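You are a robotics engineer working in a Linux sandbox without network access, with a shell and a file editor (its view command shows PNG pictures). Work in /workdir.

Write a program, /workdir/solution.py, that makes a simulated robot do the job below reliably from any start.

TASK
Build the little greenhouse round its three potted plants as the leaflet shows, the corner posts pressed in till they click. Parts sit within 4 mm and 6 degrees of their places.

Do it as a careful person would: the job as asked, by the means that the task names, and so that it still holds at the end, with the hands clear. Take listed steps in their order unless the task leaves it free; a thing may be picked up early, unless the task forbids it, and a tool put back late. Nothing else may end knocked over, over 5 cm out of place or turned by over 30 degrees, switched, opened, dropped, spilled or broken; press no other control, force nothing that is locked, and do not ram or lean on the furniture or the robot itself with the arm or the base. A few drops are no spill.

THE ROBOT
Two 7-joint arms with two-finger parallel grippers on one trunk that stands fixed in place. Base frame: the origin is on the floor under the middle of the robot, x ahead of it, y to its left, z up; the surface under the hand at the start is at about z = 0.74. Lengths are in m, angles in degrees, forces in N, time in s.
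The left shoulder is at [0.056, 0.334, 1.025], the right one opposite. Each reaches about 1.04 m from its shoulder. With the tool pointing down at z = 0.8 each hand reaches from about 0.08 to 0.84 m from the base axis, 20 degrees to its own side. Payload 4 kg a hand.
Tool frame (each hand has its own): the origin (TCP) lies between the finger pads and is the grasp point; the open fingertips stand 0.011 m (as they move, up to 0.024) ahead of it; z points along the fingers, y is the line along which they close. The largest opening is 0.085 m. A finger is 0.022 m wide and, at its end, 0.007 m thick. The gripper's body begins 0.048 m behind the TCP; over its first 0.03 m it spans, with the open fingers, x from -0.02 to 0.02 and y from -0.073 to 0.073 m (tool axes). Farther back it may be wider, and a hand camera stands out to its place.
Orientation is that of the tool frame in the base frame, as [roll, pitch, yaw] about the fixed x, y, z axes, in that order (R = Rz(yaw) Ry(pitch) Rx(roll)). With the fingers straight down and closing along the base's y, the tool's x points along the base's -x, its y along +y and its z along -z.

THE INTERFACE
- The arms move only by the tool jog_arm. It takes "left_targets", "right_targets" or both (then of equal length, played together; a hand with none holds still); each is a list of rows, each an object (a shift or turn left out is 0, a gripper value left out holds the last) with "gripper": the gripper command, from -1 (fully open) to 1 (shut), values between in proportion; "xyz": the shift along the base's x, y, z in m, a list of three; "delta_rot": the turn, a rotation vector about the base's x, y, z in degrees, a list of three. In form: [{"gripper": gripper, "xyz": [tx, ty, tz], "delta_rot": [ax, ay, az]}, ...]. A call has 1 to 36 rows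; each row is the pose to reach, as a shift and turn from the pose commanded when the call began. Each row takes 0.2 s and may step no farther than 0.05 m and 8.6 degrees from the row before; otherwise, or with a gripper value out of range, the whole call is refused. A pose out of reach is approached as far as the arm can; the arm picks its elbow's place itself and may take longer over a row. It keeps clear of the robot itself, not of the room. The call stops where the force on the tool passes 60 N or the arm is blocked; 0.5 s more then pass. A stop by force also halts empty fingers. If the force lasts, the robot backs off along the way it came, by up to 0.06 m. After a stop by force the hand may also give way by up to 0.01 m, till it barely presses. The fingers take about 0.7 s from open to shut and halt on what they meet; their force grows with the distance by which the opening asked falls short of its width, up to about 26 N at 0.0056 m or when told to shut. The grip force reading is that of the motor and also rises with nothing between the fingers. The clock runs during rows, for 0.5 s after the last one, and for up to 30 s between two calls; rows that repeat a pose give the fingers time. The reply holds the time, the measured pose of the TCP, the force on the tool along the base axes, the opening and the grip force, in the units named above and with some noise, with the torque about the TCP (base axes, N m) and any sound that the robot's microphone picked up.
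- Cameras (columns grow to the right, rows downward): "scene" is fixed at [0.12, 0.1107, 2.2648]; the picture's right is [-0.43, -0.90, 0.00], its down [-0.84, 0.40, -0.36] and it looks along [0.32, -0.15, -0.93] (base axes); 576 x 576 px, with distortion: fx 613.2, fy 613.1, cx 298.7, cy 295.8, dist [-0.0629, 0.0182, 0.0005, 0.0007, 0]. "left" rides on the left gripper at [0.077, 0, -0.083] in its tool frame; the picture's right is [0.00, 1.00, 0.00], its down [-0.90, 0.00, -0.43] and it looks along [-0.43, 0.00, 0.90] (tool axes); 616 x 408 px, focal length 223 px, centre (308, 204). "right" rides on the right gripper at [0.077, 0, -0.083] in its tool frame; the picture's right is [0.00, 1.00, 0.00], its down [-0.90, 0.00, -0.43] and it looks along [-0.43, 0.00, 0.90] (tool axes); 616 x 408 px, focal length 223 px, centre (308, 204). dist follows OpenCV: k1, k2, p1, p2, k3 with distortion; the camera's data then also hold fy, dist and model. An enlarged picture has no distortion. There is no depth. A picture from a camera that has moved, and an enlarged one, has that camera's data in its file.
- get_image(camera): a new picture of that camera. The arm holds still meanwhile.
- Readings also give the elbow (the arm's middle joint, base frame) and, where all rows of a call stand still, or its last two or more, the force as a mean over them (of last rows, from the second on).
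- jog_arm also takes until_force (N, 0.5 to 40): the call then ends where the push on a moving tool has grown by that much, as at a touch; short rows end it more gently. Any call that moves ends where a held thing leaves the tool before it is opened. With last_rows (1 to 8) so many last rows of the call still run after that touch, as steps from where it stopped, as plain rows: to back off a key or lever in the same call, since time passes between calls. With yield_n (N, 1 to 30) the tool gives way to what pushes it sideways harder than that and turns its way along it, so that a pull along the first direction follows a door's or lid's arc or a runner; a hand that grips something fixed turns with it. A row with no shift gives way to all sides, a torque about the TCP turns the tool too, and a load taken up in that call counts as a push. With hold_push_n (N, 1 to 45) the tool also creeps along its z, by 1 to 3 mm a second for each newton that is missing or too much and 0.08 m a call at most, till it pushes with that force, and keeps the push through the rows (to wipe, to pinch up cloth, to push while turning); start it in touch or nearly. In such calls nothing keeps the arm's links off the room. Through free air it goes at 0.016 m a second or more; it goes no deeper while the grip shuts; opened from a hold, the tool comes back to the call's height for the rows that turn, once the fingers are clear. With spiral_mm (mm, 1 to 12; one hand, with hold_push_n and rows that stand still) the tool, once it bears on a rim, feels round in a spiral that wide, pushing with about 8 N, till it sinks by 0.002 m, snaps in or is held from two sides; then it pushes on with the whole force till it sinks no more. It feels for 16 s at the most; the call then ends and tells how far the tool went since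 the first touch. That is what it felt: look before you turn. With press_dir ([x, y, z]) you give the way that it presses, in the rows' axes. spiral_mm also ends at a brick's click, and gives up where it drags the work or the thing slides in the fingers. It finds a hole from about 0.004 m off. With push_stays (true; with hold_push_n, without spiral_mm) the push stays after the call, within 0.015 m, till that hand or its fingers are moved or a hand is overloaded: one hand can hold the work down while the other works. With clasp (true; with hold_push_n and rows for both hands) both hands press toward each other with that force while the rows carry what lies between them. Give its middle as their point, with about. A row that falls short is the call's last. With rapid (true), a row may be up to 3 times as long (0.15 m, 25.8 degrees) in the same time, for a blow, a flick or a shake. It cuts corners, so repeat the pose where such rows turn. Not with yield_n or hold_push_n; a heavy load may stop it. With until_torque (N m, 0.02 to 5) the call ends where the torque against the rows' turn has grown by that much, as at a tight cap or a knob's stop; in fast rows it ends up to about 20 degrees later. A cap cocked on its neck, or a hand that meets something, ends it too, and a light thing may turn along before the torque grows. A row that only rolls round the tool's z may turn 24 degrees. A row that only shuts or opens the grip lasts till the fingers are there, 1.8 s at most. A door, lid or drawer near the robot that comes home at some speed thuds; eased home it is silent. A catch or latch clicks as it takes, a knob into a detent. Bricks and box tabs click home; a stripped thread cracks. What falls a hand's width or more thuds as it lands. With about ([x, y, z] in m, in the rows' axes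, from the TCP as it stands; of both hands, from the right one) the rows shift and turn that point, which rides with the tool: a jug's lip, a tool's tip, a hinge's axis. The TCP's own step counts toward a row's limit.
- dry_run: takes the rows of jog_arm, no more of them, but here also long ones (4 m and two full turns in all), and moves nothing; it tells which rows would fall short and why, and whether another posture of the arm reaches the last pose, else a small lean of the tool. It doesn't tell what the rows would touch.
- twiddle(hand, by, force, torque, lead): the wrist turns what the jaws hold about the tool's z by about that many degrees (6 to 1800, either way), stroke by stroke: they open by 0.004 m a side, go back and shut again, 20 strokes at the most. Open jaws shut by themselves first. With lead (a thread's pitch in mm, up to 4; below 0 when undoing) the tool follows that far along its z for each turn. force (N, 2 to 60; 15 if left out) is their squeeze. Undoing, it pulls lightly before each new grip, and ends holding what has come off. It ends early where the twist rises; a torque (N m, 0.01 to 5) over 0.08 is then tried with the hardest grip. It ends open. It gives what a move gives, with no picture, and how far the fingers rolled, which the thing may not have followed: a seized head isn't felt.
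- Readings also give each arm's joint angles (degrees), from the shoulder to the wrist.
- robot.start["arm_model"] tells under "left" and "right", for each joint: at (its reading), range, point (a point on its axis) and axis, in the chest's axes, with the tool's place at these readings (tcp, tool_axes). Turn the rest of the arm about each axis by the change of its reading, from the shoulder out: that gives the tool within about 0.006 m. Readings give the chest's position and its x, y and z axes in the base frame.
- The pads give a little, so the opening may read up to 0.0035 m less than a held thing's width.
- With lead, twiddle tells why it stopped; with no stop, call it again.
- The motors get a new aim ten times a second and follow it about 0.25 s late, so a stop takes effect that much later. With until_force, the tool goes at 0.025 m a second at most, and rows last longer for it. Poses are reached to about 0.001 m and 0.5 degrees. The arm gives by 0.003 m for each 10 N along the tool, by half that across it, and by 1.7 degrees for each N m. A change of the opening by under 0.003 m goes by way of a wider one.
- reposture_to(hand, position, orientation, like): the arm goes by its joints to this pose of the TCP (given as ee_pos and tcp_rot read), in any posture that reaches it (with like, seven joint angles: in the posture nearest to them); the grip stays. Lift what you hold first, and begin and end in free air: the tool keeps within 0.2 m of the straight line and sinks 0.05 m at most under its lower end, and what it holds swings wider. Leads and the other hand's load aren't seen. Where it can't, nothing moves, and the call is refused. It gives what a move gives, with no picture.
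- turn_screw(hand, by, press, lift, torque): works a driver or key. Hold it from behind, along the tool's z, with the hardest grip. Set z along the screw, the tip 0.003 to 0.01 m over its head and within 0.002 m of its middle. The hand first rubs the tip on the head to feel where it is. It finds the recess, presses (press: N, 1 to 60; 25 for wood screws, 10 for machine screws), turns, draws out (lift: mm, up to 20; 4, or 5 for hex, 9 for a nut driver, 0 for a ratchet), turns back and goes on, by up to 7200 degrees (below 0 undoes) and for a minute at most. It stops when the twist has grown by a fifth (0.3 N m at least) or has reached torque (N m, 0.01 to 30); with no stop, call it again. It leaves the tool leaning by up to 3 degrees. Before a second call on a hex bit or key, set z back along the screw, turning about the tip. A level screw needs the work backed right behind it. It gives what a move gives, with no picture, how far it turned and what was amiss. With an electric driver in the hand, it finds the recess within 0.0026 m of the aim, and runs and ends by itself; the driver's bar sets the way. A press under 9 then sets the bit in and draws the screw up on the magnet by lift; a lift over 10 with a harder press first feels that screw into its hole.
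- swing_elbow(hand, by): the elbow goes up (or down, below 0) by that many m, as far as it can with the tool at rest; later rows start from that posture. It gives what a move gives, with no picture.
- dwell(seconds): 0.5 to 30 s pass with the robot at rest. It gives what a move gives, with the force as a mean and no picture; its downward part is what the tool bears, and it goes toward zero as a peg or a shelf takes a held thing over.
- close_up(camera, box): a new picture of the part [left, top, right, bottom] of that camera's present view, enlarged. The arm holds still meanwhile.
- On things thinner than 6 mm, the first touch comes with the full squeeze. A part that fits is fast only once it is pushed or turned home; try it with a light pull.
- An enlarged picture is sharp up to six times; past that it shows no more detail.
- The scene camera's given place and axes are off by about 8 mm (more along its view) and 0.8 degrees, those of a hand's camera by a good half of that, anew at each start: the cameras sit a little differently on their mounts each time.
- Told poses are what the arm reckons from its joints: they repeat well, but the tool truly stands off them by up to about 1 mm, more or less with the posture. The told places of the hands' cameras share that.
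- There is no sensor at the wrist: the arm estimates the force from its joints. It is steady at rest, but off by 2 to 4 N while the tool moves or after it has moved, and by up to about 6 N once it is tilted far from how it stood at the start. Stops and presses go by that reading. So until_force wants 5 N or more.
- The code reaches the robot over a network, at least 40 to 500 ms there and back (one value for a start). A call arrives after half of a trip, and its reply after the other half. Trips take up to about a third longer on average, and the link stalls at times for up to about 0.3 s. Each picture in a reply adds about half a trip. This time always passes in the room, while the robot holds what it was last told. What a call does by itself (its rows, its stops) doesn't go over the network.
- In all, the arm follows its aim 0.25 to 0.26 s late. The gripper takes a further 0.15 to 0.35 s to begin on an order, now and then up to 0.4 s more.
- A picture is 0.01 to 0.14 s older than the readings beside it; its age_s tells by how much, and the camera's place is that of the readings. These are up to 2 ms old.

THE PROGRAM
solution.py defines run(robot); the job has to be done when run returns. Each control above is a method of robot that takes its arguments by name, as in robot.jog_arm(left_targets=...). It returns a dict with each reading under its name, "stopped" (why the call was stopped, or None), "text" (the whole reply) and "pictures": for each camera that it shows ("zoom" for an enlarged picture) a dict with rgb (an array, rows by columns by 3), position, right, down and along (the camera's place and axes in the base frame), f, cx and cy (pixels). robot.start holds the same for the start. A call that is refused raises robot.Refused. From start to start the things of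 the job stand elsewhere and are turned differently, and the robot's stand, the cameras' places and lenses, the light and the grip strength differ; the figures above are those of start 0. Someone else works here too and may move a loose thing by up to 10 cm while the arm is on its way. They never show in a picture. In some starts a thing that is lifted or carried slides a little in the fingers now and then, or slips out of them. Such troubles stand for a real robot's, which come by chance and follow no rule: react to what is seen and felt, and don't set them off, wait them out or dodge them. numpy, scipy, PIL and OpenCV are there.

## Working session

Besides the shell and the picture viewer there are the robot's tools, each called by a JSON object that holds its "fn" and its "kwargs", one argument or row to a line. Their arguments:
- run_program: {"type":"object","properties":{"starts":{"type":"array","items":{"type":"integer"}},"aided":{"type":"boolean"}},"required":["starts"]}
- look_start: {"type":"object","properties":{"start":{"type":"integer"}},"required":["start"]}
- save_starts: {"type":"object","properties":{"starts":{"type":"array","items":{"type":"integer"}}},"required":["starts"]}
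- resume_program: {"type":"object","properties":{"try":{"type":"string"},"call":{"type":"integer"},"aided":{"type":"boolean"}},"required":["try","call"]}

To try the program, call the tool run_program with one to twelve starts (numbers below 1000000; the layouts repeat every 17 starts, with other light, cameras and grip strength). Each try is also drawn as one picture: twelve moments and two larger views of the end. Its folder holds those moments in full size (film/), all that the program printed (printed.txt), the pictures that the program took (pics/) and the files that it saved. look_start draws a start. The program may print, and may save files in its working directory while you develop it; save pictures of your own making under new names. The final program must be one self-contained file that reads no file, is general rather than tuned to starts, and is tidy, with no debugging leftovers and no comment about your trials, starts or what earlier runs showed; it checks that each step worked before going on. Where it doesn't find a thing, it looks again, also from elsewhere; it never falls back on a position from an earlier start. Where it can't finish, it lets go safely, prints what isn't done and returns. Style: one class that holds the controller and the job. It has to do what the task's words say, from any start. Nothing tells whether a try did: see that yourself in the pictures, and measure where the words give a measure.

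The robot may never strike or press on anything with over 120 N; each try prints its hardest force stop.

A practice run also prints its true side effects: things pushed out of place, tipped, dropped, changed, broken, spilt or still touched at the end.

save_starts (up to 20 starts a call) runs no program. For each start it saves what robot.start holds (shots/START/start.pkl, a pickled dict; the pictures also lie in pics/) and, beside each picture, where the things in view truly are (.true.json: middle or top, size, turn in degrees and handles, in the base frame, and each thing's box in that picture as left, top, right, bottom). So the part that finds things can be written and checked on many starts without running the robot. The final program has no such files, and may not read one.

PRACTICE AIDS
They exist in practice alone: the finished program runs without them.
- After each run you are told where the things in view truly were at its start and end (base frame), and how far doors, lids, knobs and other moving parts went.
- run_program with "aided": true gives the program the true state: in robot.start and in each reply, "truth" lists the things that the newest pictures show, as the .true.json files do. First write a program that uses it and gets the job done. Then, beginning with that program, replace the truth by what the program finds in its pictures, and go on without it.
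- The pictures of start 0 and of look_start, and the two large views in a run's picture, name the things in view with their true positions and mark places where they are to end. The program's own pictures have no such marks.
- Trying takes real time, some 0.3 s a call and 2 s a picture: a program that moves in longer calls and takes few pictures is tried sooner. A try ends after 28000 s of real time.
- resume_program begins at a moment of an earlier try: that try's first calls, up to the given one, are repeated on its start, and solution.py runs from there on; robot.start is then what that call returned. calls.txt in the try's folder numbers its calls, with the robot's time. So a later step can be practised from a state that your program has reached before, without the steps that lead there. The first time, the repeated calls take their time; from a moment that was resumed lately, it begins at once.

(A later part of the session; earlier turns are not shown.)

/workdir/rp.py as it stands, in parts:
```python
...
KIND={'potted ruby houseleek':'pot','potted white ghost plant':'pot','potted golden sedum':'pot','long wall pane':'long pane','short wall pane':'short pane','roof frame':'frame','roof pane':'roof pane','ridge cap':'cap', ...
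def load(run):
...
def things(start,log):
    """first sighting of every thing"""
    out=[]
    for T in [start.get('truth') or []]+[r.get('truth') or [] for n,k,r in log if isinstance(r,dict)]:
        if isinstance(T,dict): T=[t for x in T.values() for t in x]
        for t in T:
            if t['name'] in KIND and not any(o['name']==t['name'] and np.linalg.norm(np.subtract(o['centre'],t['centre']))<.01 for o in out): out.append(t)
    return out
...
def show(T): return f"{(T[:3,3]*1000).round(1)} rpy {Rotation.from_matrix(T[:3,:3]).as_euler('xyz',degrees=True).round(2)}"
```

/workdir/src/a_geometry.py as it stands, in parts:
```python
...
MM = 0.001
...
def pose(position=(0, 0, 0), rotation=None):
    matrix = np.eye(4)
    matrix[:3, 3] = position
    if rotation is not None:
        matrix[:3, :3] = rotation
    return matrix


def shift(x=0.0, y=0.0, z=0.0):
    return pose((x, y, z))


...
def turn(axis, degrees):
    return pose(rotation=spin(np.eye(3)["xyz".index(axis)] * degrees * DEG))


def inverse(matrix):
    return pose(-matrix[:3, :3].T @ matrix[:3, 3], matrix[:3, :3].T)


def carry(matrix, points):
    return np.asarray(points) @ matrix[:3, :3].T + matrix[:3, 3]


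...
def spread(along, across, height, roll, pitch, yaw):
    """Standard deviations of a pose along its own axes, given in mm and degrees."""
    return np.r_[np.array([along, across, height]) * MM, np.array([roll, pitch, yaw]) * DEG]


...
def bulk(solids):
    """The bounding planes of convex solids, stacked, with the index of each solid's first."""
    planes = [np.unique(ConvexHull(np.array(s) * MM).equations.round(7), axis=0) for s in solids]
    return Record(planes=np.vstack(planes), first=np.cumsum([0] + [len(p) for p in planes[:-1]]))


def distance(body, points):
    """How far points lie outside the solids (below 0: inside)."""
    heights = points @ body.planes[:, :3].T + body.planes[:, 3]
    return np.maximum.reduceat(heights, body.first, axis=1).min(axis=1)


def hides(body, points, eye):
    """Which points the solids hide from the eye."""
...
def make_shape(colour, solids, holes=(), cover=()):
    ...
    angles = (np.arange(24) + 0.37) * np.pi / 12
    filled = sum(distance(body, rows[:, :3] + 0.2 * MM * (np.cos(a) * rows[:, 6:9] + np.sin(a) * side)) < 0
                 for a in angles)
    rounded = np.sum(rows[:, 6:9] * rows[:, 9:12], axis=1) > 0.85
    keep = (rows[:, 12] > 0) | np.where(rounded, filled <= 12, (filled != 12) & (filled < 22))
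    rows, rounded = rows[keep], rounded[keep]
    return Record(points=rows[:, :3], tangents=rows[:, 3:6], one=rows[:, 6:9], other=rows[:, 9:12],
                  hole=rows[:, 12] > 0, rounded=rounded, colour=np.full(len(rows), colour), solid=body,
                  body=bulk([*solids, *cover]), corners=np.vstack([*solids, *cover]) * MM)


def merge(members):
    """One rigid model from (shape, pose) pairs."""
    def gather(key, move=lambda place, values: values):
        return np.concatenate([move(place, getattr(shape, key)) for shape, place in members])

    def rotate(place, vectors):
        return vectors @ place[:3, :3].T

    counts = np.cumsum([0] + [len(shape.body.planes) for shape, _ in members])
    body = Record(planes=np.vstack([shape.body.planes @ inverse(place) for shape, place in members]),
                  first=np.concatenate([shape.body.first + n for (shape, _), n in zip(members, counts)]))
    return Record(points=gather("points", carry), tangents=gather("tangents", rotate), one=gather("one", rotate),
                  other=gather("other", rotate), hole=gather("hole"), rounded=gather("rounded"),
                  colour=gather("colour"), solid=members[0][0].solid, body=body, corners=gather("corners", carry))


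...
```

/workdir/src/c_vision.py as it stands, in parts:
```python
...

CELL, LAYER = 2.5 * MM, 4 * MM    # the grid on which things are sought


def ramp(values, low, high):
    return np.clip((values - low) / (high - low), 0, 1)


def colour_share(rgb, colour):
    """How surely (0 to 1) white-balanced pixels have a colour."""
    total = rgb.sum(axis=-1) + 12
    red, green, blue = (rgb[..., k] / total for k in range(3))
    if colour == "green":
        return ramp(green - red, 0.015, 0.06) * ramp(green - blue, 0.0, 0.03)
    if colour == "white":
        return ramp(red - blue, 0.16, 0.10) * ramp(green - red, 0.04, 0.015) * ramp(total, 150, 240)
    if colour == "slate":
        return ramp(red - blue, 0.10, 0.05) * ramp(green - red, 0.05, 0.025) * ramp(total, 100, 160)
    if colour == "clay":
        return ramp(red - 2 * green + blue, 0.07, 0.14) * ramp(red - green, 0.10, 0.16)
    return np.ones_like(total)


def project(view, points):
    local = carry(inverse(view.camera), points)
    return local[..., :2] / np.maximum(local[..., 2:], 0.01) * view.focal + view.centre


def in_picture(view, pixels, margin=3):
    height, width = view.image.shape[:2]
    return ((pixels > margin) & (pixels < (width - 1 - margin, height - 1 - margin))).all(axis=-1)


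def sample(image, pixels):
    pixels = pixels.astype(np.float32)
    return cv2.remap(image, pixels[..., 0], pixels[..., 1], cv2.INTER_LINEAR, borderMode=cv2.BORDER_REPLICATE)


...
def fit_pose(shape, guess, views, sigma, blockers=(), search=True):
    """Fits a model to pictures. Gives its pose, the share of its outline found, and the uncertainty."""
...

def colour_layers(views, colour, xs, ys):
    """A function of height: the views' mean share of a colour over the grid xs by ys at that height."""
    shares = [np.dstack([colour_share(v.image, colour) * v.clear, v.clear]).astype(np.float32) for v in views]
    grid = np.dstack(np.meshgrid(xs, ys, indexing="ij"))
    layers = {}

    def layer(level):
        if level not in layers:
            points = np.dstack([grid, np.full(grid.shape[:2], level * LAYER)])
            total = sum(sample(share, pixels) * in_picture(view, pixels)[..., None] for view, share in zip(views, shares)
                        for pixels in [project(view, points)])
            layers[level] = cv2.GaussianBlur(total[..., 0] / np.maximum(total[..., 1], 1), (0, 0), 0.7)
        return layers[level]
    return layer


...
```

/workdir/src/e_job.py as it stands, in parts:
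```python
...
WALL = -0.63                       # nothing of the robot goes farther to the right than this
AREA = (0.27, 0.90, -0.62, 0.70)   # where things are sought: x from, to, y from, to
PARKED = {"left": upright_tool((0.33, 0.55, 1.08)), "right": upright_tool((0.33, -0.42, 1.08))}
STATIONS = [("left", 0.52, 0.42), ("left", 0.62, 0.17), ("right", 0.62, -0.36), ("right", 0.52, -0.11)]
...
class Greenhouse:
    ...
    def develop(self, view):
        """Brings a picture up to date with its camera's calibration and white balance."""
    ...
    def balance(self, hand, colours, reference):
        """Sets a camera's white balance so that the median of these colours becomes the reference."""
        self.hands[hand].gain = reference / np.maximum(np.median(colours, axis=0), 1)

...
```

```bash
cd /workdir && python3 - <<'E'
s=open('src/c_vision.py').read()
s=s.replace('''    if colour == "white":
        return ramp(red - blue, 0.16, 0.10) * ramp(green - red, 0.04, 0.015) * ramp(total, 150, 240)
    if colour == "slate":
        return ramp(red - blue, 0.10, 0.05) * ramp(green - red, 0.05, 0.025) * ramp(total, 100, 160)
''','''    if colour == "white":
        return ramp(red - blue, 0.125, 0.075) * ramp(green - red, 0.04, 0.015) * ramp(total, 140, 220)
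    if colour == "slate":
        return ramp(red - blue, 0.10, 0.05) * ramp(green - red, 0.05, 0.025) * ramp(total, 100, 160)
''')
i=s.index('def colour_layers')
s=s[:i]+'''def cover(view, shape, place):
    """Marks the pixels that a model takes up as no longer clear."""
    for corners in shape.solids:
        outline = cv2.convexHull(np.rint(project(view, carry(place, corners))).astype(np.int32))
        cv2.fillConvexPoly(view.clear, outline, 0)


def colour_at(views, colour):
    """A function that gives the views' mean share of a colour at points (rows by columns by 3)."""
    shares = [np.dstack([colour_share(v.image, colour) * v.clear, v.clear]).astype(np.float32) for v in views]

    def share(points):
        total = sum(sample(image, pixels) * in_picture(view, pixels)[..., None]
                    for view, image in zip(views, shares) for pixels in [project(view, points)])
        return total[..., 0] / np.maximum(total[..., 1], 1)
    return share


def probes(shape, resting):
    """Points in a model's solids, and points just beside them as seen from above."""
    random = np.random.default_rng(0)
    cloud = shape.points[random.integers(len(shape.points), size=4000)] + random.normal(size=(4000, 3)) * 4 * MM
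    depth, up = distance(shape.solid, cloud), resting[2, :3]
    beside = ~hides(shape.solid, cloud - up, cloud + up)

    def scattered(points, count=40):
        chosen = [points[0]]
        gaps = np.full(len(points), np.inf)
        while len(chosen) < count:
            gaps = np.minimum(gaps, np.linalg.norm(points - chosen[-1], axis=1))
            chosen.append(points[gaps.argmax()])
        return np.array(chosen)
    return (scattered(cloud[(depth < -0.9 * MM) & (depth > -3 * MM)]),
            scattered(cloud[beside & (depth > 6 * MM) & (depth < 9 * MM)]))


def propose(shape, rests, share, count):
    """The poses where a colour best fills the model and not its rim. rests holds (pose, yaws) pairs."""
    margin = int(0.16 / CELL)
    xs, ys = (np.arange(low - margin * CELL, high + margin * CELL, CELL) for low, high in AREA)
    grid = np.dstack(np.meshgrid(xs, ys, indexing="ij"))
    rows, columns = len(xs) - 2 * margin, len(ys) - 2 * margin
    layers, proposals = {}, []

    def layer(level):
        if level not in layers:
            points = np.dstack([grid, np.full(grid.shape[:2], level * LAYER)])
            layers[level] = cv2.GaussianBlur(share(points).astype(np.float32), (0, 0), 0.7)
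        return layers[level]

    for resting, yaws in rests:
        best, best_yaw = np.full((rows, columns), -np.inf, np.float32), np.zeros((rows, columns))
        inside, outside = probes(shape, resting)
        for yaw in yaws:
            score = np.zeros((rows, columns), np.float32)
            for points, add in ((inside, np.add), (outside, np.subtract)):
                cells = np.rint(carry(turn("z", yaw) @ resting, points) / (CELL, CELL, LAYER)).astype(int)
                for i, j, level in cells + (margin, margin, 0):
                    add(score, layer(level)[i:i + rows, j:j + columns], out=score)
            best_yaw[score > best] = yaw
            np.maximum(best, score, out=best)
        for _ in range(count):
            i, j = np.unravel_index(best.argmax(), best.shape)
            place = shift(xs[i + margin], ys[j + margin]) @ turn("z", best_yaw[i, j]) @ resting
            proposals.append(Record(score=best[i, j] / len(inside), pose=place, inside=inside, outside=outside))
            best[max(i - 7, 0):i + 8, max(j - 7, 0):j + 8] = -np.inf
    proposals.sort(key=lambda proposal: -proposal.score)
    return [proposal for proposal in proposals if proposal.score > max(0.08, 0.4 * proposals[0].score)]

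'''
s=s.replace('''CELL, LAYER = 2.5 * MM, 4 * MM    # the grid on which things are sought
''','''AREA = ((0.30, 0.88), (-0.60, 0.64))    # where things are sought: the ranges of x and y
CELL, LAYER = 2.5 * MM, 4 * MM          # the grid on which they are sought
''')
open('src/c_vision.py','w').write(s)
s=open('src/a_geometry.py').read()
s=s.replace('''body=bulk([*solids, *cover]), corners=np.vstack([*solids, *cover]) * MM)''','''solids=[np.array(corners) * MM for corners in solids],
                  body=bulk([*solids, *cover]), corners=np.vstack([*solids, *cover]) * MM)''')
s=s.replace('''solid=members[0][0].solid, body=body, corners=gather("corners", carry))''','''solid=members[0][0].solid, solids=members[0][0].solids, body=body,
                  corners=gather("corners", carry))''')
open('src/a_geometry.py','w').write(s)
s=open('src/e_job.py').read()
s=s.replace('''AREA = (0.27, 0.90, -0.62, 0.70)   # where things are sought: x from, to, y from, to
''','')
open('src/e_job.py','w').write(s)
E
cat > t1.py <<'E'
from rp import *
def resting(shape,rot,h): return shift(z=.74+h*MM-carry(rot,shape.corners)[:,2].min())@rot
I=pose()
R={'base':[(I,0,range(-180,0,5))],'frame':[(I,7,range(0,180,4))],'post':[(I,11,range(0,90,15)),(turn('y',90),4,range(0,360,10))],
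 'pot':[(I,4,[0]),(turn('y',80.3),4,range(0,360,20))],'roof pane':[(I,4,range(0,180,3)),(I,14,range(0,180,3))],
 'long pane':[(I,9,range(0,180,3))],'short pane':[(I,9,range(0,180,5))],'cap':[(I,5,range(0,180,3)),(turn('x',49),4,range(0,360,3))]}
N={'base':1,'frame':1,'post':4,'pot':3,'roof pane':2,'long pane':2,'short pane':2,'cap':1}
for s in map(int,sys.argv[1:]):
    g,V,log=load(f'006_start{s}'); V=V[:4]; TR=things(g.robot.start,log)
    w=np.array([(x,y,.74) for x in np.linspace(.45,.8,20) for y in np.linspace(-.5,.5,50)])
    for h in g.hands:
        g.balance(h,np.vstack([sample(v.image,px[in_picture(v,px)][None])[0] for v in V if v.hand==h for px in [project(v,w)]]),np.array([135,116,83.]))
    V=[g.develop(v) for v in V]
    known=[]
    for k in R:
        t0=time.time(); sh=g.shapes[k]; share=colour_at(V,sh.colour[0])
        P=propose(sh,[(resting(sh,r,h),y) for r,h,y in R[k]],share,N[k]+2)
        t1=time.time(); F=[]
        for p in P:
            sg=spread(4,4,5,2,2,3 if k not in('pot','post') else 10); A=p.pose[:3,:3].T**2; sg=np.sqrt(np.r_[A@sg[:3]**2,A@sg[3:]**2])
            if k=='pot': sg[5]=1e-3
            f=fit_pose(sh,p.pose,V,sg,[(g.shapes[a].body,T) for a,T in known]); f.s0=p.score
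            f.score=share(carry(f.pose,p.inside)[None]).mean()-share(carry(f.pose,p.outside)[None]).mean(); F.append(f)
        print(s,k,round(t1-t0,1),round(time.time()-t1,1)); n=0
        for f in sorted(F,key=lambda f:-f.quality*f.score):
            c=carry(f.pose,(sh.corners.min(0)+sh.corners.max(0))/2); e=min([np.linalg.norm(c-t['centre']) for t in TR if KIND[t['name']]==k]+[9])
            ov=any((distance(g.shapes[a].body,carry(inverse(T)@f.pose,sh.points))<2*MM).mean()>.1 for a,T in known)
            take=not ov and n<N[k]
            if take:
                n+=1; known.append((k,f.pose))
            print('    ','*' if take else 'o' if ov else ' ',f'{f.s0:.2f} {f.score:.2f} q{f.quality:.2f} err {e*1000:.0f}',show(f.pose))
        for a,T in known:
            if a==k and k!='base':
                for v in V: cover(v,sh,T)
E
python3 t1.py 10 0
```

```text
10 base 0.7 0.2
     * 0.60 0.66 q0.72 err 4 [626.3  85.8 761.5] rpy [  0.59   0.13 -90.  ]
     o 0.41 0.43 q0.43 err 59 [626.2  25.9 762.3] rpy [  0.52  -0.34 -90.23]
     o 0.41 0.35 q0.35 err 14 [626.9  71.4 763.2] rpy [ -1.53  -1.44 -90.59]
10 frame 0.9 0.1
     * 0.56 0.59 q0.87 err 5 [ 748.1 -278.   747.5] rpy [ 0.15  0.54 18.49]
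     o 0.35 0.59 q0.86 err 5 [ 748.2 -278.   747.4] rpy [ 0.13  0.53 18.49]
     o 0.36 0.40 q0.41 err 48 [ 765.3 -326.5  743.2] rpy [ 0.63 -0.82 18.37]
10 post 1.8 0.4
     * 0.56 0.62 q0.91 err 7 [734.7 290.2 771.4] rpy [ 0.61 -0.38  0.27]
     * 0.50 0.50 q0.80 err 6 [735.7 410.3 770.4] rpy [ 0.33 -0.27  0.82]
     * 0.55 0.50 q0.64 err 5 [736.2 346.4 762.1] rpy [-1.71 -0.52 68.16]
     * 0.38 0.40 q0.71 err 6 [736.  471.1 769.6] rpy [ 0.34 -0.13  2.12]
       0.42 0.42 q0.56 err 115 [821.7 285.7 752.3] rpy [99.95 89.52  9.22]
       0.41 0.45 q0.34 err 832 [ 846.2 -538.   754.4] rpy [-86.43  89.63  93.19]
       0.32 0.33 q0.45 err 366 [367.  352.4 765.8] rpy [-0.66 -0.32 15.02]
       0.43 0.38 q0.33 err 137 [849.9 205.2 752.2] rpy [-125.03   89.74  -35.83]
       0.42 0.42 q0.27 err 863 [ 559.4 -542.5  752.9] rpy [ 83.04  89.34 -95.92]
       0.38 0.34 q0.28 err 851 [ 394.  -491.3  765.2] rpy [-1.99 -0.28 20.41]
       0.41 0.15 q0.36 err 893 [ 309.5 -539.3  756.9] rpy [ 2.97 88.98 41.56]
       0.43 0.27 q0.18 err 892 [ 384.4 -488.6  757.2] rpy [133.75  89.88 -12.6 ]
10 pot 0.9 0.5
     * 0.47 0.52 q0.83 err 4 [ 480.4 -355.5  753.6] rpy [  6.65  78.95 -80.38]
     o 0.39 0.41 q0.48 err 20 [ 481.  -374.7  740.5] rpy [-0.65 -0.48  0.  ]
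     o 0.45 0.44 q0.40 err 25 [ 485.  -397.7  757.7] rpy [-2.32 80.4  99.99]
     o 0.39 0.38 q0.34 err 23 [ 500.8 -374.6  763.7] rpy [  -3.5    79.71 -179.94]
     o 0.38 0.34 q0.37 err 22 [ 467.1 -378.3  757.7] rpy [-9.19 81.5  -0.82]
     * 0.23 0.18 q0.52 err 7 [759.  -10.7 746.6] rpy [-0.14 -0.62  0.  ]
     * 0.26 0.22 q0.41 err 0 [ 659.1 -140.8  749.2] rpy [-0.34  0.14 -0.  ]
     o 0.34 0.32 q0.21 err 23 [ 466.5 -386.5  753.4] rpy [ 5.8  81.41 40.37]
10 roof pane 0.7 0.4
     * 0.60 0.91 q0.93 err 3 [516.9 381.8 756.3] rpy [ 0.35  0.83 89.84]
     o 0.73 0.91 q0.91 err 3 [517.  381.8 756.9] rpy [ 0.21  0.6  89.81]
     o 0.52 0.81 q0.85 err 6 [516.7 385.5 755.3] rpy [ 0.17 -0.93 89.63]
     * 0.66 0.80 q0.76 err 4 [ 495.8 -188.9  746.9] rpy [-1.1  -0.07 92.18]
     o 0.53 0.80 q0.77 err 4 [ 495.9 -188.9  747.1] rpy [-1.22 -0.02 92.18]
     o 0.56 0.67 q0.55 err 25 [517.  405.1 756.6] rpy [ 0.41  0.17 89.8 ]
     o 0.50 0.64 q0.56 err 14 [516.8 366.1 756.2] rpy [ 0.59 -0.31 89.65]
     o 0.49 0.57 q0.52 err 43 [516.9 422.4 755.2] rpy [ 0.66  0.74 89.89]
10 long pane 1.4 0.2
     * 0.30 0.66 q0.73 err 4 [633.1 380.9 746.3] rpy [-1.45 -0.22 89.74]
     o 0.25 0.58 q0.62 err 26 [633.5 406.4 746.1] rpy [-1.52 -0.59 89.81]
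     o 0.23 0.52 q0.64 err 47 [633.7 427.7 746.2] rpy [-1.6  -0.63 89.87]
     * 0.29 0.47 q0.55 err 4 [683.7 380.9 746.3] rpy [-1.33 -0.26 89.72]
10 short pane 1.3 0.2
     * 0.18 0.37 q0.65 err 154 [419.  298.4 749. ] rpy [  8.03  -0.19 103.29]
     * 0.21 0.34 q0.53 err 2 [581.8 450.7 747.6] rpy [-0.92 -0.08 89.67]
       0.19 0.33 q0.45 err 2 [580.8 311.  747.1] rpy [-0.76 -0.47 89.78]
       0.20 0.15 q0.18 err 386 [802.2  -5.2 750.3] rpy [ 0.69  1.44 88.38]
10 cap 0.9 0.3
     * 0.56 0.62 q0.73 err 19 [413.3 269.7 747.1] rpy [ 48.25  -2.4  102.24]
     o 0.61 0.64 q0.60 err 5 [416.7 253.3 746.6] rpy [ 48.74  -1.87 102.25]
     o 0.52 0.52 q0.49 err 15 [417.3 266.4 754.8] rpy [ -0.29  -0.86 102.71]
     o 0.59 0.58 q0.41 err 9 [421.9 249.  757.2] rpy [  0.05   0.92 103.09]
     o 0.55 0.55 q0.37 err 19 [423.2 233.9 752.8] rpy [ 49.05   0.81 103.07]
     o 0.57 0.37 q0.27 err 33 [423.9 220.9 754.4] rpy [ -0.51  -0.   102.67]
0 base 0.6 0.1
     * 0.53 0.37 q0.67 err 9000 [671.2  -8.4 750.3] rpy [ -0.3    0.04 -89.74]
       0.42 0.43 q0.33 err 9000 [ 793.8 -354.6  761.2] rpy [ -0.63  -0.37 -37.65]
       0.36 0.35 q0.37 err 9000 [ 770.1 -339.   755. ] rpy [  0.11  -0.12 -38.1 ]
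0 frame 0.9 0.1
     * 0.54 0.63 q0.90 err 15 [ 776.9 -358.8  736.3] rpy [  0.32  -0.52 142.07]
     o 0.41 0.44 q0.44 err 53 [ 741.3 -330.7  735.3] rpy [  0.02  -0.06 141.93]
     o 0.33 0.38 q0.48 err 31 [ 760.3 -345.7  735.7] rpy [  0.06   0.52 141.88]
0 post 1.8 0.4
     * 0.57 0.57 q0.62 err 9 [784.5 201.6 764.6] rpy [ 0.13 -0.51 16.72]
     * 0.58 0.57 q0.59 err 8 [781.7 382.3 764. ] rpy [-0.   -0.17 75.81]
     * 0.53 0.52 q0.63 err 9 [782.2 262.4 767.8] rpy [-0.12  0.47 23.02]
     o 0.53 0.56 q0.57 err 85 [840.7 462.  751.8] rpy [  26.72   89.86 -101.57]
     o 0.39 0.46 q0.66 err 8 [769.2 198.2 767.4] rpy [ 0.34 -0.11 12.62]
     * 0.57 0.44 q0.56 err 10 [782.5 325.  763.2] rpy [-0.75 -0.81 49.37]
       0.59 0.56 q0.38 err 80 [781.7 387.1 751.8] rpy [-167.42   89.31 -115.48]
       0.51 0.38 q0.53 err 89 [850.1 180.8 757.4] rpy [-1.4  89.73 96.84]
       0.52 0.49 q0.35 err 70 [772.  315.6 752.4] rpy [ 145.72   89.94 -172.96]
     o 0.51 0.43 q0.39 err 68 [844.5 385.5 754.1] rpy [ -15.49   89.74 -154.15]
       0.50 0.20 q0.27 err 70 [776.1 191.4 753.8] rpy [-113.44   89.8  -100.99]
       0.33 0.18 q0.29 err 506 [ 487.2 -219.9  767.7] rpy [ 0.36  1.05 24.05]
0 pot 0.9 0.4
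     * 0.32 0.42 q0.74 err 11 [ 560.2 -452.   731. ] rpy [-1.05  0.25 -0.  ]
     o 0.30 0.32 q0.38 err 15 [ 557.4 -434.3  755.5] rpy [ -4.66  81.16 -80.18]
     * 0.23 0.25 q0.42 err 11 [ 482.9 -218.   740.3] rpy [ 0.48  0.06 -0.  ]
     o 0.35 0.36 q0.29 err 23 [ 554.7 -469.3  760.7] rpy [ 2.21 80.23 79.99]
     o 0.32 0.25 q0.40 err 13 [ 581.  -443.7  760.3] rpy [  -2.96   80.29 -159.9 ]
     o 0.24 0.26 q0.35 err 18 [ 542.3 -457.6  757.5] rpy [-0.94 80.55 -0.05]
     o 0.16 0.21 q0.35 err 30 [ 556.4 -433.5  753.2] rpy [-0.82  1.42 -0.01]
     * 0.17 0.18 q0.36 err 7 [524.9 -96.4 735. ] rpy [-0.29 -0.01  0.  ]
     o 0.31 0.20 q0.32 err 25 [ 571.8 -463.3  758.3] rpy [  6.15  80.6  140.13]
     o 0.15 0.21 q0.28 err 15 [ 487.8 -236.   739.7] rpy [-0.04  0.26 -0.  ]
0 roof pane 0.7 0.4
     * 0.50 0.79 q0.85 err 6 [557.  323.9 758.4] rpy [ 0.15  1.16 95.47]
     o 0.63 0.79 q0.83 err 6 [557.2 323.7 759.2] rpy [ 0.27  1.4  95.4 ]
     * 0.50 0.64 q0.77 err 13 [ 608.3 -298.3  746.4] rpy [ 0.73 -0.55 90.64]
     o 0.56 0.64 q0.76 err 13 [ 608.4 -298.5  745.9] rpy [ 0.57 -0.43 90.61]
     o 0.49 0.59 q0.53 err 35 [554.1 357.2 760.5] rpy [-0.03  0.23 95.39]
     o 0.41 0.52 q0.55 err 14 [ 607.9 -315.9  748.6] rpy [ 1.48  0.15 90.44]
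     o 0.43 0.60 q0.47 err 31 [553.9 352.6 757.1] rpy [ 0.13  1.44 95.79]
     o 0.43 0.52 q0.40 err 35 [560.6 288.  760.6] rpy [-0.1  -0.14 95.4 ]
0 long pane 1.3 0.2
     * 0.26 0.39 q0.47 err 8 [724.  290.4 742.4] rpy [ 2.86 -0.42 90.64]
     * 0.20 0.39 q0.43 err 9 [678.4 288.  755.9] rpy [-2.04  0.65 90.16]
       0.21 0.17 q0.35 err 291 [487.5  59.2 756.8] rpy [ 3.37 -0.24 91.95]
       0.19 0.18 q0.28 err 314 [488.2  30.7 755.6] rpy [ 3.53 -0.51 91.75]
0 short pane 1.4 0.2
     * 0.23 0.21 q0.50 err 228 [488.2  29.8 755.3] rpy [ 3.55 -0.42 91.76]
     o 0.25 0.23 q0.45 err 207 [487.4  57.9 755.9] rpy [ 3.61 -0.21 91.6 ]
     o 0.25 0.24 q0.41 err 248 [489.    5.5 755. ] rpy [ 3.56 -0.2  92.04]
     o 0.23 0.21 q0.34 err 191 [486.8  79.2 756.2] rpy [ 3.74 -0.07 91.19]
0 cap 0.9 0.4
     * 0.57 0.44 q0.58 err 3 [487.2  52.7 750.8] rpy [-0.33  0.43 92.34]
     o 0.46 0.48 q0.54 err 10 [496.5  57.2 757.7] rpy [-0.23  0.07 91.8 ]
     o 0.47 0.47 q0.54 err 25 [485.2  28.4 749.5] rpy [48.46 -0.07 92.68]
     o 0.48 0.39 q0.48 err 25 [488.5  27.6 754. ] rpy [ 0.5   0.63 92.35]
     o 0.50 0.30 q0.46 err 5 [492.7  53.2 750.1] rpy [48.91  0.64 91.37]
     o 0.44 0.26 q0.47 err 20 [492.6  72.4 751.4] rpy [49.12 -1.23 91.51]
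```

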